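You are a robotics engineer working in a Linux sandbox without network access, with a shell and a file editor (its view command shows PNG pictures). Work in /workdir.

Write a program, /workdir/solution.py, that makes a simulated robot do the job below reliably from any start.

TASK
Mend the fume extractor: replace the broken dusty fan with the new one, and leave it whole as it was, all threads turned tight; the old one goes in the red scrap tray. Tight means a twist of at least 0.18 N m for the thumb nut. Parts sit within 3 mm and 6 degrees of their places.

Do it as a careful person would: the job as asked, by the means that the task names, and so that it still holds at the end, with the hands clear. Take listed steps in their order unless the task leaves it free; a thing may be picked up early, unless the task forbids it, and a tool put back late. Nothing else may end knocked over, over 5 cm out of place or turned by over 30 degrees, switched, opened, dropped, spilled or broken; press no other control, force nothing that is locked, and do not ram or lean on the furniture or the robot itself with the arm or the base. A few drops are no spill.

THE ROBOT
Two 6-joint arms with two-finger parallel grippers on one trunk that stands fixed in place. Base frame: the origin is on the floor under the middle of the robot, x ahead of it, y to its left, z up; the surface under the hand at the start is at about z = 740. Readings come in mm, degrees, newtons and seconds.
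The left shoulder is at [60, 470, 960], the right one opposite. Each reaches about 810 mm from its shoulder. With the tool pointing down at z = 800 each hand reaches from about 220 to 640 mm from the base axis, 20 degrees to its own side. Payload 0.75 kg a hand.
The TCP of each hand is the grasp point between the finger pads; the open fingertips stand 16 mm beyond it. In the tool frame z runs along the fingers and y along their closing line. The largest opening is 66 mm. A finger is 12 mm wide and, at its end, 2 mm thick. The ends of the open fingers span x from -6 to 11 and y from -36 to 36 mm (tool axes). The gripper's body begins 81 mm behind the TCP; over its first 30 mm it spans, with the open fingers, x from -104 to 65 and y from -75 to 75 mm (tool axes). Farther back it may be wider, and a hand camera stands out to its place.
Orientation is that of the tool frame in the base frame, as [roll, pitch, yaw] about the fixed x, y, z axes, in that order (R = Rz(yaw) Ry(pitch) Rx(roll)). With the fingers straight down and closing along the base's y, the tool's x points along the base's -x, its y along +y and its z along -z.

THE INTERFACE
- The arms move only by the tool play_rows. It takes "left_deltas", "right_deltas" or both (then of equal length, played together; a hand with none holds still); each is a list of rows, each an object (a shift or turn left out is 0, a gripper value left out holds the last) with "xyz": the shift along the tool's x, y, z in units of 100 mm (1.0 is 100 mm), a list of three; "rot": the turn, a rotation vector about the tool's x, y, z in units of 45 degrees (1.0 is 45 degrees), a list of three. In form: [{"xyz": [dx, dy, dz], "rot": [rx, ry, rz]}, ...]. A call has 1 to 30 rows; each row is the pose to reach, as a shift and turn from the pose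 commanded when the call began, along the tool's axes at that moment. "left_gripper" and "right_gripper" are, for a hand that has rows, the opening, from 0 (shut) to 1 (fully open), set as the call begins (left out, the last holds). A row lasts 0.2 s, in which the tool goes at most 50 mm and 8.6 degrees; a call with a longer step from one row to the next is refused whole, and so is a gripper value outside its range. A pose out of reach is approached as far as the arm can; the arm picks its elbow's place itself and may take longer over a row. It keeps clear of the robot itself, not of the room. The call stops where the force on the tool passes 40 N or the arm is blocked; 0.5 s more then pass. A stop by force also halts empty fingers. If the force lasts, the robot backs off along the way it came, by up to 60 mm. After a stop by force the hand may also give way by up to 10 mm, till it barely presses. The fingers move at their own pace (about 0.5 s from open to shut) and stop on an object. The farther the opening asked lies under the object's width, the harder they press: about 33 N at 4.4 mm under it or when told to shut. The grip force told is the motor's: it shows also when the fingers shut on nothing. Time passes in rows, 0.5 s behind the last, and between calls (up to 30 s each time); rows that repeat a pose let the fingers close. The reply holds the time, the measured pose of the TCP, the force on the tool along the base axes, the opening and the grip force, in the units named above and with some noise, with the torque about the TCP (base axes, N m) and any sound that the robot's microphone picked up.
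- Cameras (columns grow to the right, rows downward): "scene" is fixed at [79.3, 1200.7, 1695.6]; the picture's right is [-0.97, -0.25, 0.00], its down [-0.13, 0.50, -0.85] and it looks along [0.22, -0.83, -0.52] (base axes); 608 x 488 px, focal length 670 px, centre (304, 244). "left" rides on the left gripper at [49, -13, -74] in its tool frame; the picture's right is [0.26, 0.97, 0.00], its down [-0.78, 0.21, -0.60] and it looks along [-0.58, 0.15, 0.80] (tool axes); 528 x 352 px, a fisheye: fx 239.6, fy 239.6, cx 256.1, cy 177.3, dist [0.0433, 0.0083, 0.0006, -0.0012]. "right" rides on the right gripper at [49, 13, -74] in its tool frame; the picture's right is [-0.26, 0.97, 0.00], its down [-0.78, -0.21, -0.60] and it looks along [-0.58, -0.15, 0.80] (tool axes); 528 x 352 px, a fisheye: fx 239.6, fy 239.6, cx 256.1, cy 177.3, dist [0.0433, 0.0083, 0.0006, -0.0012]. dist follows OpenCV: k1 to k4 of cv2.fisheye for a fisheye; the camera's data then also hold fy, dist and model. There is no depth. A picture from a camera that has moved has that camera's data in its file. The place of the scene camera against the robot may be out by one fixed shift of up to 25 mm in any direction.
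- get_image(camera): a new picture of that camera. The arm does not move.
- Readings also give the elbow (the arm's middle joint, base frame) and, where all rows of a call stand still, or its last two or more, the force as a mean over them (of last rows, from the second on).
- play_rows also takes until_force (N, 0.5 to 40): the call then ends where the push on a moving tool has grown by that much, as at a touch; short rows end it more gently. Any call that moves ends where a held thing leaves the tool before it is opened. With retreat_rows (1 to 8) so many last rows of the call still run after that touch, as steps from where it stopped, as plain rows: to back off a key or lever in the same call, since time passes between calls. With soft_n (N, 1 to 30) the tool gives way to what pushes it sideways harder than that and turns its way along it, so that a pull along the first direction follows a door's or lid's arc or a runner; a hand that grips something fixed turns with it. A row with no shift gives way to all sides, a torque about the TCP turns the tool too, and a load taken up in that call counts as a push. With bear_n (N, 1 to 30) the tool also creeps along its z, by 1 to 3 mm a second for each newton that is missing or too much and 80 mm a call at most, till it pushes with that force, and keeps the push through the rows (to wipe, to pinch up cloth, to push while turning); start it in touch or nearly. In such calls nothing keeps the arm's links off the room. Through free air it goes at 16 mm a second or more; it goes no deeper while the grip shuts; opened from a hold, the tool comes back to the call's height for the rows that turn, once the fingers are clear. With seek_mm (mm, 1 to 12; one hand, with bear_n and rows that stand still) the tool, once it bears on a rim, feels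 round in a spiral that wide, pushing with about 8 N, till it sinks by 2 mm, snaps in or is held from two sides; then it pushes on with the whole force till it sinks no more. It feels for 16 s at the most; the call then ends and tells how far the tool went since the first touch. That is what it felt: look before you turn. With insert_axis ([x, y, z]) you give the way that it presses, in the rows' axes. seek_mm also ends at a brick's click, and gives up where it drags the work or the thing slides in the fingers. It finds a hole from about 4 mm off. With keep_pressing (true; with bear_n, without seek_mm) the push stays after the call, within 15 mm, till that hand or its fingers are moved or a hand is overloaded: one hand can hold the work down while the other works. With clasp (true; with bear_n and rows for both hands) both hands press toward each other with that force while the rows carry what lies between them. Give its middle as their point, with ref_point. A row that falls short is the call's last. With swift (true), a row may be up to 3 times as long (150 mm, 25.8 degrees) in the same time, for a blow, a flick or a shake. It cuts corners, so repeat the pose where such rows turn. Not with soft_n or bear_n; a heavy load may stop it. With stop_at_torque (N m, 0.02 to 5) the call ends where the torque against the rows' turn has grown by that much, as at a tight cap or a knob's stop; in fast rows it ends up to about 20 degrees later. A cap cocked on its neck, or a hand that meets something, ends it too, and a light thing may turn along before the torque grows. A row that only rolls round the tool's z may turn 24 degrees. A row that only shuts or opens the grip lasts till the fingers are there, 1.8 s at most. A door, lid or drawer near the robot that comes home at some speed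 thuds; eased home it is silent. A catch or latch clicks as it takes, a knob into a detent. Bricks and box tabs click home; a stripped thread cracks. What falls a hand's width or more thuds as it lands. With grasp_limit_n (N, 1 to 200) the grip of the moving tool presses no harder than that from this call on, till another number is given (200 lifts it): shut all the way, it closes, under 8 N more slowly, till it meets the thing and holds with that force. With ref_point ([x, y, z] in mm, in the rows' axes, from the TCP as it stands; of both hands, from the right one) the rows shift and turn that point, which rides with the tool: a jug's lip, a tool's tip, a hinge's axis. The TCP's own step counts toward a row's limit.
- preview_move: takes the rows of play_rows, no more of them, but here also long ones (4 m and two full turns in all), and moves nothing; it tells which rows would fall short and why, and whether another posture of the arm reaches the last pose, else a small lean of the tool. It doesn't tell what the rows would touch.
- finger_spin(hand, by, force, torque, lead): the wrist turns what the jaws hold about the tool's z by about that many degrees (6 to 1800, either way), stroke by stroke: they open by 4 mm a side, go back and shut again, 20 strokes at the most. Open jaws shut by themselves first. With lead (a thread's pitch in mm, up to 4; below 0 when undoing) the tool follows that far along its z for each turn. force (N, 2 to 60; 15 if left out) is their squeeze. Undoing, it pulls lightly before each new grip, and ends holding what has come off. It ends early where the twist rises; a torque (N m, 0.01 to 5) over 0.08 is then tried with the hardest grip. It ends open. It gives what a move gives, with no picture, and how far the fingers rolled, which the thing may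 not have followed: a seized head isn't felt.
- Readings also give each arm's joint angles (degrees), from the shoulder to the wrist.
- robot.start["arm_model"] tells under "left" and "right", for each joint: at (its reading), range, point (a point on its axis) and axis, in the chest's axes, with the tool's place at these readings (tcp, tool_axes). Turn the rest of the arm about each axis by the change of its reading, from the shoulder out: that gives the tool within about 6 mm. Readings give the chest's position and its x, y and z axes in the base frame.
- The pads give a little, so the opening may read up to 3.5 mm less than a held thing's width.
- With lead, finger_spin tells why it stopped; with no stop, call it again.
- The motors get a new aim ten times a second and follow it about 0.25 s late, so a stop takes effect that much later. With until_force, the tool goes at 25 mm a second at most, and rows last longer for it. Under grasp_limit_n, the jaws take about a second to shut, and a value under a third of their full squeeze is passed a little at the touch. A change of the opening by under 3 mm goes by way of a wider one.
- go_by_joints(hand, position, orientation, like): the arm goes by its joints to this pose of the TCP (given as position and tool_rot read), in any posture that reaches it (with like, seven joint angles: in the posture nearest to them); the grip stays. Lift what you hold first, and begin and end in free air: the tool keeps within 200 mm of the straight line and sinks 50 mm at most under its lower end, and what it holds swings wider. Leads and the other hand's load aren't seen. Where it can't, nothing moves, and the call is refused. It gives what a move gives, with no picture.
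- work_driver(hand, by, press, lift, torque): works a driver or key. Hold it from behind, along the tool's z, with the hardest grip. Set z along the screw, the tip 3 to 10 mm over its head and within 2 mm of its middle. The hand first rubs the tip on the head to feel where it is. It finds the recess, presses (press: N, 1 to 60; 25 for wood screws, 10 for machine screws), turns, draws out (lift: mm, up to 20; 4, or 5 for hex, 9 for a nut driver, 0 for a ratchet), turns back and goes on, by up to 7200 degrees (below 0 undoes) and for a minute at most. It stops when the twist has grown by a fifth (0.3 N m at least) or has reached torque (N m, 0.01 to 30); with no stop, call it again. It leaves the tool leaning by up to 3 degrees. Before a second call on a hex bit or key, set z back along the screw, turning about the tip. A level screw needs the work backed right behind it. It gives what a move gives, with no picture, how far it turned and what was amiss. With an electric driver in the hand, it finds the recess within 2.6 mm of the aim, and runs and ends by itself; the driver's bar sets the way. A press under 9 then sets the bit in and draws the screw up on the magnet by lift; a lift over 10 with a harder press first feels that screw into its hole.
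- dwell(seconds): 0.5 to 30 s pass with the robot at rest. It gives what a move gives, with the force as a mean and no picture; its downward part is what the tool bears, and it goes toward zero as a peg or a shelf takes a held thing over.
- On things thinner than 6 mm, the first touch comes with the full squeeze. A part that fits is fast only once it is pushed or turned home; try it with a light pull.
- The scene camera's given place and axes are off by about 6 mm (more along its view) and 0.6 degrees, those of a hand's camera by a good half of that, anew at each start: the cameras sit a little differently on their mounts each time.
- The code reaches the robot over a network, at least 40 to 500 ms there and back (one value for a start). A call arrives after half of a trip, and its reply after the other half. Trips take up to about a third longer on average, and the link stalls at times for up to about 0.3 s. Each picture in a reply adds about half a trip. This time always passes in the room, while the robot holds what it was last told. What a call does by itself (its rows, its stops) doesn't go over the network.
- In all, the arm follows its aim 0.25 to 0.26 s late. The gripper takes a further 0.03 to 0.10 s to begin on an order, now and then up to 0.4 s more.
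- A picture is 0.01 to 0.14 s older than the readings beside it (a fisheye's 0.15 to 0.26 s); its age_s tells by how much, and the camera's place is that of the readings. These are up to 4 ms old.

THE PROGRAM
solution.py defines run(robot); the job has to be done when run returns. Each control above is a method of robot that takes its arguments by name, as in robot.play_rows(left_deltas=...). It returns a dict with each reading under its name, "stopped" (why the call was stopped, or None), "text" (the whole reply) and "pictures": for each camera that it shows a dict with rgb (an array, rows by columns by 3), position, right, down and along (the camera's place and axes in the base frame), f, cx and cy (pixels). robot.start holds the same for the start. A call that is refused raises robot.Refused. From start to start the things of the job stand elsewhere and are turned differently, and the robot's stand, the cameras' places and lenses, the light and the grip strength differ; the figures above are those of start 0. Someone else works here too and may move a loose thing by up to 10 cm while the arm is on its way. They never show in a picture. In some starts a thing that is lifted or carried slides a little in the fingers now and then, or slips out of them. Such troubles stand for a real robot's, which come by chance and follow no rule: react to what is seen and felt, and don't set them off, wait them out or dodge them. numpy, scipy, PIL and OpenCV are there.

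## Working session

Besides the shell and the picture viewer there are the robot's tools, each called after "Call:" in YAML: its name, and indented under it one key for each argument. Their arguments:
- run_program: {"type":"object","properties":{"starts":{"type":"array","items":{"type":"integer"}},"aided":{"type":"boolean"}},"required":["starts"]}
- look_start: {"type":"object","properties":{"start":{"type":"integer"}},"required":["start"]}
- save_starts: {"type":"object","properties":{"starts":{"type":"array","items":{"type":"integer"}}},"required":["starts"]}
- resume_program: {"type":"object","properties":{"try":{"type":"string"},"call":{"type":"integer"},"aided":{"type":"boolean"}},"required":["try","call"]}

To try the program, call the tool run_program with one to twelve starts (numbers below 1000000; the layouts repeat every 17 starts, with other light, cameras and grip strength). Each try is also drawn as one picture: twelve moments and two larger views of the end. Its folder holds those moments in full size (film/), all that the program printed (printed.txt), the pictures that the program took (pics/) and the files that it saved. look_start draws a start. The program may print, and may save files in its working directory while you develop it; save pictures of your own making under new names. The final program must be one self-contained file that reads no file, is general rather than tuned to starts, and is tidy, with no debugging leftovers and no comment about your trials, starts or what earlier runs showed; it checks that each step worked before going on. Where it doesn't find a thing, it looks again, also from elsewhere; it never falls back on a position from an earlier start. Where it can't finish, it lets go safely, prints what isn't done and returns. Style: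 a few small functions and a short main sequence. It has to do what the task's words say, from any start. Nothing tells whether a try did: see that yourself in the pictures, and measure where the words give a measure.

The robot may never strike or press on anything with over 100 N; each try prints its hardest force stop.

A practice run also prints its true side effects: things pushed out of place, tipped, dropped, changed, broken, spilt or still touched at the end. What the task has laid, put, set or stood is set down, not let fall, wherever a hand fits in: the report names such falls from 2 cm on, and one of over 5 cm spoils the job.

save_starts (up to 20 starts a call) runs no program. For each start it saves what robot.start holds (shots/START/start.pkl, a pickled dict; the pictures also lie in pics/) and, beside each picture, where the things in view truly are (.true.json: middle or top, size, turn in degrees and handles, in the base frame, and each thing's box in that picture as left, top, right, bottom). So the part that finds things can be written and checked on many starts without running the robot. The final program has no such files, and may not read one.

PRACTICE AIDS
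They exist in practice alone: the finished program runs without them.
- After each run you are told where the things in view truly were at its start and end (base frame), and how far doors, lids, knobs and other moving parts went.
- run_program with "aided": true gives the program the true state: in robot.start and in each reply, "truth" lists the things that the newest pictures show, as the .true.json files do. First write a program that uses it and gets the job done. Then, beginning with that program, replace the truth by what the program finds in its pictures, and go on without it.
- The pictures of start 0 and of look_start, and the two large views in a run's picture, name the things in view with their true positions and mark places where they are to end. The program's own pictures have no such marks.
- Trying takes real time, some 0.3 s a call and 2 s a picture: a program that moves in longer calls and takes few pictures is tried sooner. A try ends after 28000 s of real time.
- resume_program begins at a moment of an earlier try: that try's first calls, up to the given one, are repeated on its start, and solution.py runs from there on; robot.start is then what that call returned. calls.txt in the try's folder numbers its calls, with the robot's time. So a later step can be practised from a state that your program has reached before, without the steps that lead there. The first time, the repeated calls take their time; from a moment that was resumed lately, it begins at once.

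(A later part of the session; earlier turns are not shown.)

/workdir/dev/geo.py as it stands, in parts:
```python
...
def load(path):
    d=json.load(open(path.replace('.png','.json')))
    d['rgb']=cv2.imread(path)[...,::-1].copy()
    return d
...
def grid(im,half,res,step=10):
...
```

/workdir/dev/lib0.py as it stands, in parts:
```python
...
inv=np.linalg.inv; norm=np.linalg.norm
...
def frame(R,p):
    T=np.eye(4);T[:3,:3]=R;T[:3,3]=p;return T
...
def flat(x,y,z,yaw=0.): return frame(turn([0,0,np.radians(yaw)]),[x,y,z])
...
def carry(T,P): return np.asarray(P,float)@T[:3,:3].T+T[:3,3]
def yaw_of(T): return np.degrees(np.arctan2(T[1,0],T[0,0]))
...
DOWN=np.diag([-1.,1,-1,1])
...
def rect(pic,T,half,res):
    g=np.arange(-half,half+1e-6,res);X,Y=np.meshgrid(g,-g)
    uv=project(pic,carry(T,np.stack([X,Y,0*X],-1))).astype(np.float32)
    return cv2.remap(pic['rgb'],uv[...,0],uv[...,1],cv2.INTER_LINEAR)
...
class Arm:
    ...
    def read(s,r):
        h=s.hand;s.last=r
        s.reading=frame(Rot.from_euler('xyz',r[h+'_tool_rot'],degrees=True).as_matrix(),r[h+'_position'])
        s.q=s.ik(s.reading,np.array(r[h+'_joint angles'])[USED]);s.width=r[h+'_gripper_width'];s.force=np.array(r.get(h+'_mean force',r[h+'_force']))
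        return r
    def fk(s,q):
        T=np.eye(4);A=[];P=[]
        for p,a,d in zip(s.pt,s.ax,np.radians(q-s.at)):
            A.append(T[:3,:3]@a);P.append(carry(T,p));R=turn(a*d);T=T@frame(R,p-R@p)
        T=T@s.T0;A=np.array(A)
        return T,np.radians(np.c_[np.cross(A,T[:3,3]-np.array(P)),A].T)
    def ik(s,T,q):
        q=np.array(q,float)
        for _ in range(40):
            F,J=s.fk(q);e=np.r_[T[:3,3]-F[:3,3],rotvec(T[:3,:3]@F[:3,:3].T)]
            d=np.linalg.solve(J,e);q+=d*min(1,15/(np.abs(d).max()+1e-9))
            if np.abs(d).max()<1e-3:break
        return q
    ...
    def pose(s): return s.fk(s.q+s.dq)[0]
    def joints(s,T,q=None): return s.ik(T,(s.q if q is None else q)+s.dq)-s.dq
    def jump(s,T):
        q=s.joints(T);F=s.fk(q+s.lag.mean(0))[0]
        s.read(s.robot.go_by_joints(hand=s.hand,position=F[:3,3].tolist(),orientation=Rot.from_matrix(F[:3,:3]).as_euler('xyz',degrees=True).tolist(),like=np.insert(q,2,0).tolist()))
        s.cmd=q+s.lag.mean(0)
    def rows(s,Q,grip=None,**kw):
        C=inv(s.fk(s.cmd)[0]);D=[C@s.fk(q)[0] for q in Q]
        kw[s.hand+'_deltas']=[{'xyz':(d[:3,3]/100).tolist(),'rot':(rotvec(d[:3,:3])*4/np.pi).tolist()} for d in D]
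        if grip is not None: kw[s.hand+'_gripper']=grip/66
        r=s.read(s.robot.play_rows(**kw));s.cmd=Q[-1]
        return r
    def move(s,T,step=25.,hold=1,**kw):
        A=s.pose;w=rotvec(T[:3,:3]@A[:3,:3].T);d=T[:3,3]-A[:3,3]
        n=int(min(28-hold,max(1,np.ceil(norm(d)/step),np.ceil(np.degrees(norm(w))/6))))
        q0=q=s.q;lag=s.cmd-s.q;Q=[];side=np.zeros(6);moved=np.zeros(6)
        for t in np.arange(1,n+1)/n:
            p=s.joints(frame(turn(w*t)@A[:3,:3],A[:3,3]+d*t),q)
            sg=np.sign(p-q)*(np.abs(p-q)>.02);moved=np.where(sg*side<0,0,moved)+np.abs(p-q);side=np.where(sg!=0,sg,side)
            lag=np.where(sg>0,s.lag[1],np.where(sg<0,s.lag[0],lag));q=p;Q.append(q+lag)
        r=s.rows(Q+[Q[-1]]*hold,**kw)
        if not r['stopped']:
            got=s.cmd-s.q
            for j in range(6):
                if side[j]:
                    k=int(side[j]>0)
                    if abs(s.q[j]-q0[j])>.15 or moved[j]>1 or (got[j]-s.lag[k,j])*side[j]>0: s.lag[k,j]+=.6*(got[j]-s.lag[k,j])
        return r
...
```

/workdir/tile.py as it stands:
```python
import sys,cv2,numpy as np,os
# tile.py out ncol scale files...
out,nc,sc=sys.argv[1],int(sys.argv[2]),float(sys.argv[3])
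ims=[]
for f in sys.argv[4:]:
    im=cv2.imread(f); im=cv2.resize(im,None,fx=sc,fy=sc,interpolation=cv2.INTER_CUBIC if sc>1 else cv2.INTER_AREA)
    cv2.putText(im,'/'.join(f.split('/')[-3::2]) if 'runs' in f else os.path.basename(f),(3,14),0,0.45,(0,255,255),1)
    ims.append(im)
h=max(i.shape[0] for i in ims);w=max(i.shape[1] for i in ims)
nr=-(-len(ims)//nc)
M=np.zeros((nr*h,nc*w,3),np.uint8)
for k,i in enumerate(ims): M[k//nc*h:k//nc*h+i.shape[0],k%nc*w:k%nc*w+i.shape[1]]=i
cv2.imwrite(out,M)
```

View /tmp/a.png

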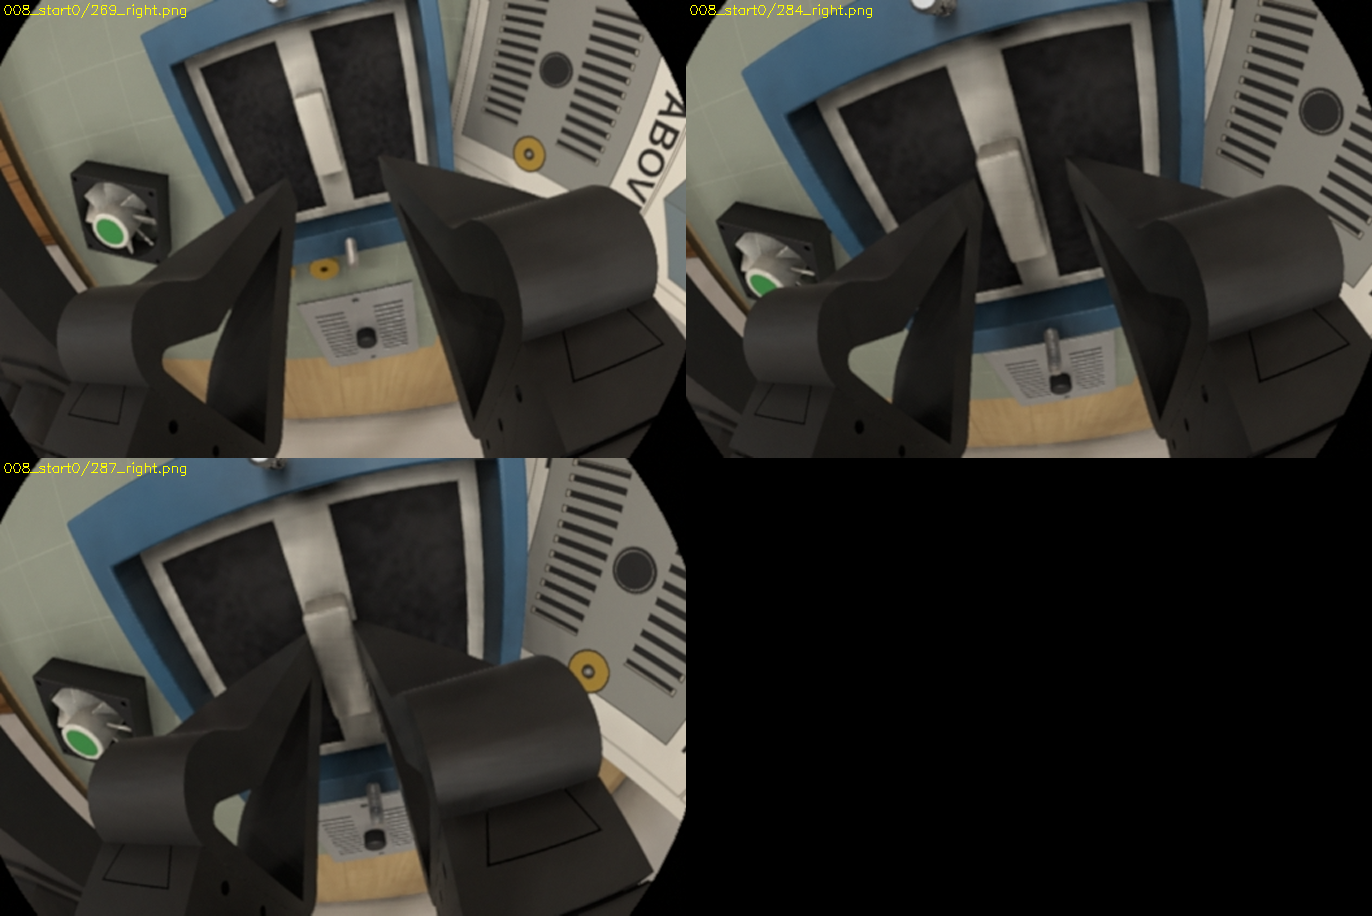

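```bash
cd /workdir/dev; python3 - <<'E'
s=open('lib0.py').read()
s=s.replace("""    def joints(s,T,q=None): return s.ik(T,(s.q if q is None else q)+s.dq)-s.dq
""","""    def joints(s,T,q=None):
        if q is None:
            w=carry(T,[0,0,-200])-s.pt[1];b=np.degrees(np.arctan2(w[1],w[0]));q=np.array([b,25,80,0,70,(b-yaw_of(T@DOWN)+180)%360-180])
        return s.ik(T,q+s.dq)-s.dq
""")
a=s.index("    def move(s,T");b=s.index("        if not r['stopped']:")
s=s[:a]+"""    def move(s,T,step=25.,hold=1,**kw):
        A=s.pose;d=T[:3,3]-A[:3,3];q0=q=s.q;q1=s.joints(T)
        n=int(max(1,np.ceil(norm(d)/step),np.ceil((abs(q1[5]-q0[5]-q1[0]+q0[0])+np.degrees(np.arccos(min(1,A[:3,2]@T[:3,2]))))/6)))
        lag=s.cmd-s.q;Q=[];side=np.zeros(6);moved=np.zeros(6)
        for t in np.arange(1,n+1)/n:
            m=q0+t*(q1-q0);p=s.joints(frame(s.fk(m+s.dq)[0][:3,:3],A[:3,3]+d*t),m)
            sg=np.sign(p-q)*(np.abs(p-q)>.02);moved=np.where(sg*side<0,0,moved)+np.abs(p-q);side=np.where(sg!=0,sg,side)
            lag=np.where(sg>0,s.lag[1],np.where(sg<0,s.lag[0],lag));q=p;Q.append(q+lag)
        Q+=[Q[-1]]*hold
        for i in range(0,len(Q),26):
            r=s.rows(Q[i:i+26],**kw)
            if r['stopped']: s.cmd=s.q+s.lag.mean(0);break
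"""+s[b:]
open('lib1.py','w').write(s)
E
cat > mk.sh <<'E'
#!/bin/bash
cd /workdir/dev; (cat lib1.py; python3 -c "
import pickle;s=pickle.load(open('state0.pkl','rb'));print('STATE=',{k:v.tolist() for k,v in s.items()})"; cat $1) > ../solution.py
E
chmod +x mk.sh; sed -i '/import os/d;/getcwd/d' main3.py; ./mk.sh main3.py
```

```text
(no output)
```

Call:
resume_program:
  try: "007_start0"
  call: 227
  aided: true

```text
start 0: the program ran to its end; ended at 398 s after 67 calls; force stops 0; side effects: none; picture: runs/009_start0/film.png
truly, at the start (base frame, mm): extractor housing middle [449.0, -167.0, 789.0], turned -81.0 degrees; new fan middle [275.0, -235.0, 758.0], turned 161.0 degrees; carbon filter middle [449.0, -167.0, 805.0], turned -81.0 degrees; extractor grille middle [449.0, -167.0, 828.0], turned -81.0 degrees; thumb nut middle [439.0, -105.0, 829.0], turned -81.0 degrees; thumb nut middle [458.0, -228.0, 829.0], turned -81.0 degrees; scrap top [375.0, 46.0, 744.0], turned -95.0 degrees; red scrap tray middle [375.0, 46.0, 755.0], turned -95.0 degrees; leaflet middle [657.0, -20.0, 873.0], turned -97.0 degrees; green plug middle [384.0, 396.0, 746.0], turned -90.0 degrees
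truly, at the end (base frame, mm): extractor housing middle [450.0, -168.0, 789.0], turned -80.0 degrees; new fan middle [275.0, -235.0, 758.0], turned 161.0 degrees; carbon filter middle [363.0, -419.0, 752.0], turned -80.0 degrees; extractor grille middle [480.0, -431.0, 750.0], turned -80.0 degrees; thumb nut middle [441.0, -311.0, 747.0], turned 110.0 degrees; thumb nut middle [402.0, -311.0, 747.0], turned 118.0 degrees; broken dusty fan middle [450.0, -168.0, 772.0], turned -80.0 degrees; scrap top [375.0, 46.0, 744.0], turned -95.0 degrees; red scrap tray middle [375.0, 46.0, 755.0], turned -95.0 degrees; green plug middle [384.0, 396.0, 746.0], turned -90.0 degrees; yellow plug middle [384.0, 510.0, 746.0], turned -90.0 degrees; leaflet middle [657.0, -20.0, 873.0], turned -97.0 degrees
```

```bash
cd /workdir; cat runs/009_start0/log.txt; ls runs/009_start0/pics/*.png | wc -l;  python3 tile.py /tmp/a.png 3 1.1 $(ls runs/009_start0/pics/*_right.png | tail -12)
```

```text
  go 5 [ 0.92  1.31  0.45  0.13 -0.24 -0.01] 
  go 5 [ 0.72  0.47  0.48  0.15 -0.2   0.1 ] 
at tab t 348.9 p [ 451.92 -165.63  821.28] yaw -80 tilt 0.2 F [-1.6 -1.7  1.6] M [-0.05, 0.16, 0.01] w 30.0 0.1 STOP None []
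tab t 351.6 p [ 451.72 -165.44  820.78] yaw -80 tilt 0.2 F [-2.93 -2.88  2.13] M [-0.05, 0.03, -0.02] w 11.8 33.2 STOP None []
lift t 353.9 p [ 451.47 -165.66  826.58] yaw -80 tilt 0.3 F [ 0.1 -0.9 -2.7] M [0.04, -0.11, 0.01] w 11.8 32.9 STOP None []
lift t 355.3 p [ 451.97 -165.51  835.59] yaw -80 tilt 0.1 F [-0.2 -1.5 -4.4] M [0.05, -0.1, 0.04] w 11.8 33.3 STOP None []
lift t 356.6 p [ 451.88 -165.43  843.35] yaw -80 tilt 0.1 F [-1.2 -1.3 -4.7] M [0.03, -0.06, 0.0] w 11.8 33.4 STOP None []
lift t 358.0 p [ 451.84 -165.16  853.55] yaw -80 tilt 0.5 F [ 0.2 -0.6 -3.8] M [0.04, -0.1, -0.01] w 11.8 33.1 STOP None []
   T extractor housing [450.0, -168.0, 789.0] [142.0, 122.0, 98.0] -80.0 0 [740.0, 838.0]
   T new fan [275.0, -235.0, 758.0] [80.0, 80.0, 37.0] 161.0 0 [740.0, 777.0]
   T carbon filter [451.0, -166.0, 866.0] [104.0, 104.0, 24.0] -80.0 0 [854.0, 878.0]
  go 1 [ 0.88  0.39  0.67  0.21 -0.17  0.04] 
  go 0 [-1.56  1.04  0.09 -0.19  0.17 -0.16] 
set t 369.2 p [ 362.61 -418.01  767.79] yaw -80 tilt 0.3 F [-5.7 -0.7  5.3] M [-0.1, 0.0, -0.01] w 11.8 32.5 STOP None []
  go 0 [ 0.03 -0.38  1.86  0.12 -0.21  0.05] 
   T carbon filter [363.0, -419.0, 752.0] [104.0, 104.0, 24.0] -80.0 0 [740.0, 763.0]
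  go 0 [-1.83  0.54  1.99  0.28  0.15  0.05] 
   T extractor housing [450.0, -168.0, 789.0] [142.0, 122.0, 98.0] -80.0 0 [740.0, 838.0]
   T new fan [275.0, -235.0, 758.0] [80.0, 80.0, 37.0] 161.0 0 [740.0, 777.0]
   T carbon filter [363.0, -419.0, 752.0] [104.0, 104.0, 24.0] -80.0 0 [740.0, 763.0]
   T broken dusty fan [450.0, -168.0, 772.0] [80.0, 80.0, 37.0] -80.0 0 [754.0, 791.0]
   T extractor housing [450.0, -168.0, 789.0] [142.0, 122.0, 98.0] -80.0 0 [740.0, 838.0]
   T new fan [275.0, -235.0, 758.0] [80.0, 80.0, 37.0] 161.0 0 [740.0, 777.0]
   T carbon filter [363.0, -419.0, 752.0] [104.0, 104.0, 24.0] -80.0 0 [740.0, 763.0]
   T broken dusty fan [450.0, -168.0, 772.0] [80.0, 80.0, 37.0] -80.0 0 [754.0, 791.0]
15
```

View /tmp/a.png

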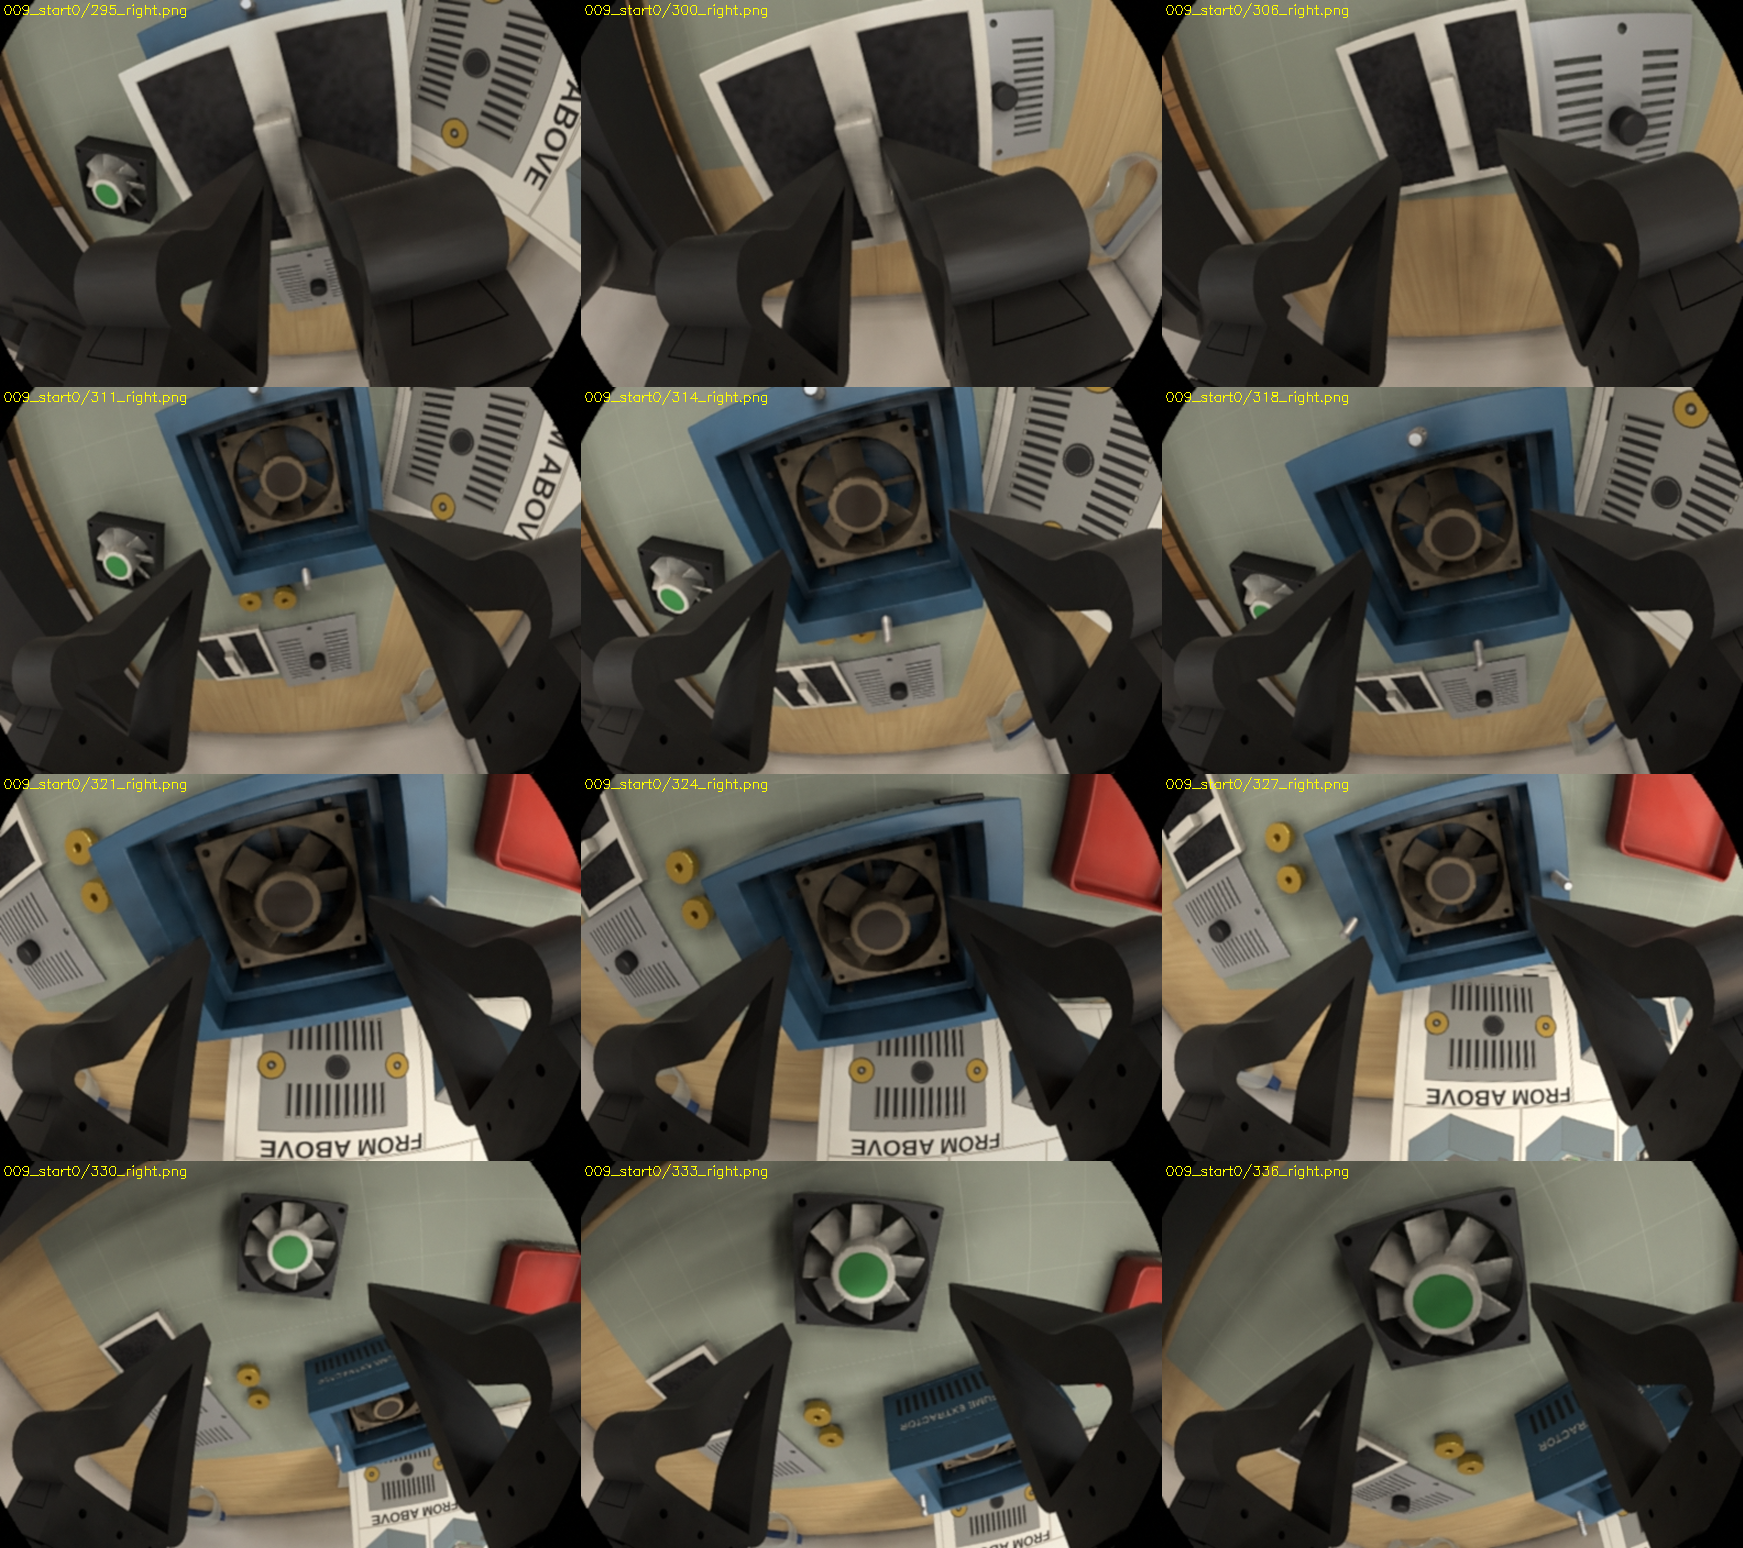

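```bash
cd /workdir; cat > dev/m10.py <<'E'
exec(open('/workdir/dev/lib1.py').read())
import sys;sys.path.insert(0,'/workdir/dev');from geo import grid
L=pickle.load(open('/workdir/runs/009_start0/log.pkl','rb'))
def R(l,T,half=50,res=.2): return grid(rect(l['pic'],inv(l['pic']['T'])@T,half,res),half,res)
nf=[l for l in L if l['tag']=='new fan'];of=[l for l in L if l['tag']=='old fan']
rows=[np.hstack([R(l,flat(276,-233,z,161)) for l in nf]) for z in(765,777)]
rows.append(np.hstack([np.clip(R(l,flat(451.2,-166.1,779,-80.2))*1.8,0,255).astype(np.uint8) for l in (of[1],of[3],of[4])]))
cv2.imwrite('/tmp/a.png',np.vstack(rows)[...,::-1])
E
python3 dev/m10.py
```

```text
(no output)
```

View /tmp/a.png

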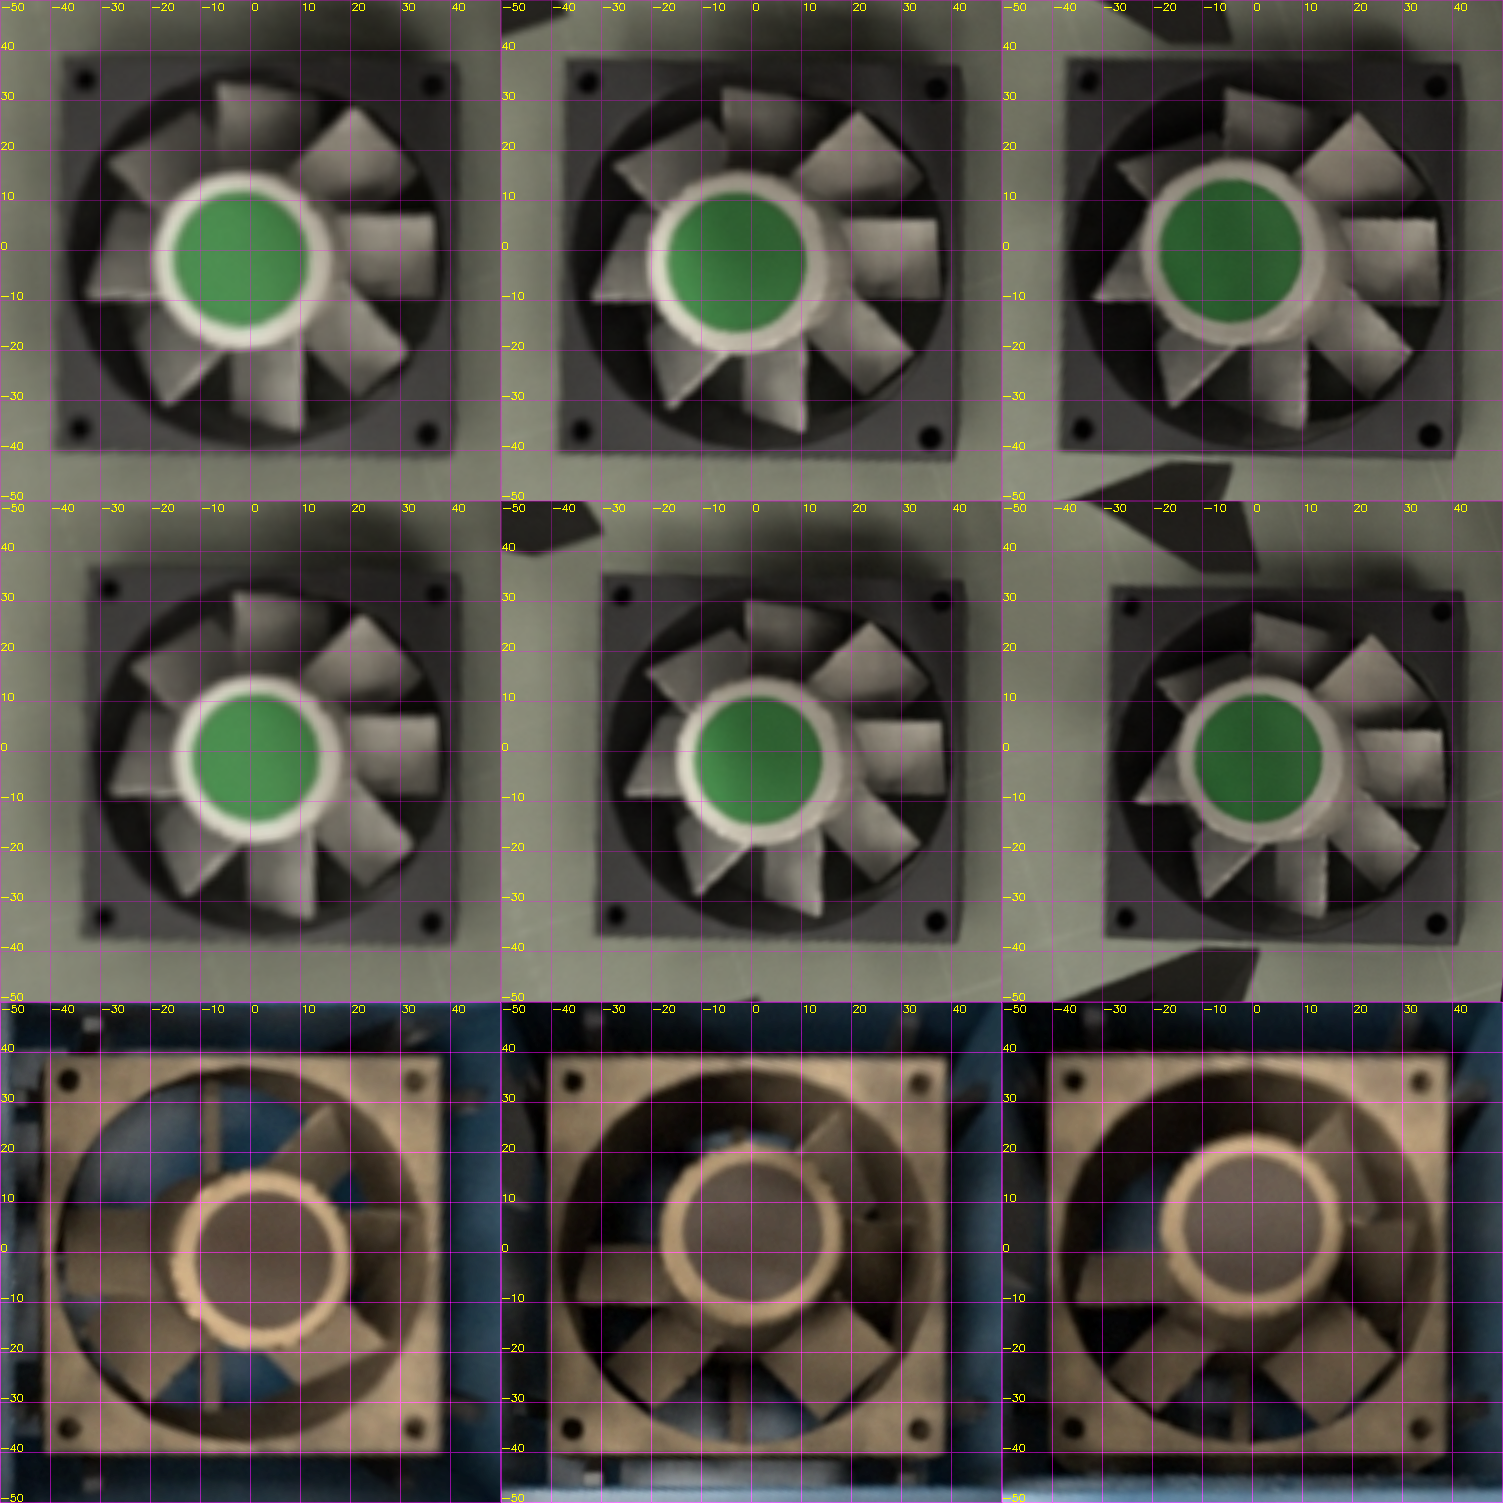

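```bash
cd /workdir; cat > dev/m11.py <<'E'
exec(open('/workdir/dev/lib1.py').read())
import sys;sys.path.insert(0,'/workdir/dev');from geo import grid
L=pickle.load(open('/workdir/runs/009_start0/log.pkl','rb'));K=pickle.load(open('/workdir/runs/007_start0/log.pkl','rb'))
def R(l,T,half=80,res=.32): return grid(rect(l['pic'],inv(l['pic']['T'])@T,half,res),half,res)
of=[l for l in L if l['tag']=='old fan']
rows=[np.hstack([np.clip(R(l,flat(450.2,-166.5,818,-80.2))*1.5,0,255).astype(np.uint8) for l in (of[0],of[1],of[3])])]
nh=[l for l in K if l['tag'].startswith('nut')]
print([l['tag'] for l in nh])
rows.append(np.hstack([cv2.resize(l['pic']['rgb'][30:197,170:337],(501,501),interpolation=cv2.INTER_CUBIC) for l in nh[:3]]))
cv2.imwrite('/tmp/a.png',np.vstack(rows)[...,::-1])
E
python3 dev/m11.py
```

```text
['nut held', 'nut held', 'nut on mat', 'nut held', 'nut held', 'nut on mat']
```

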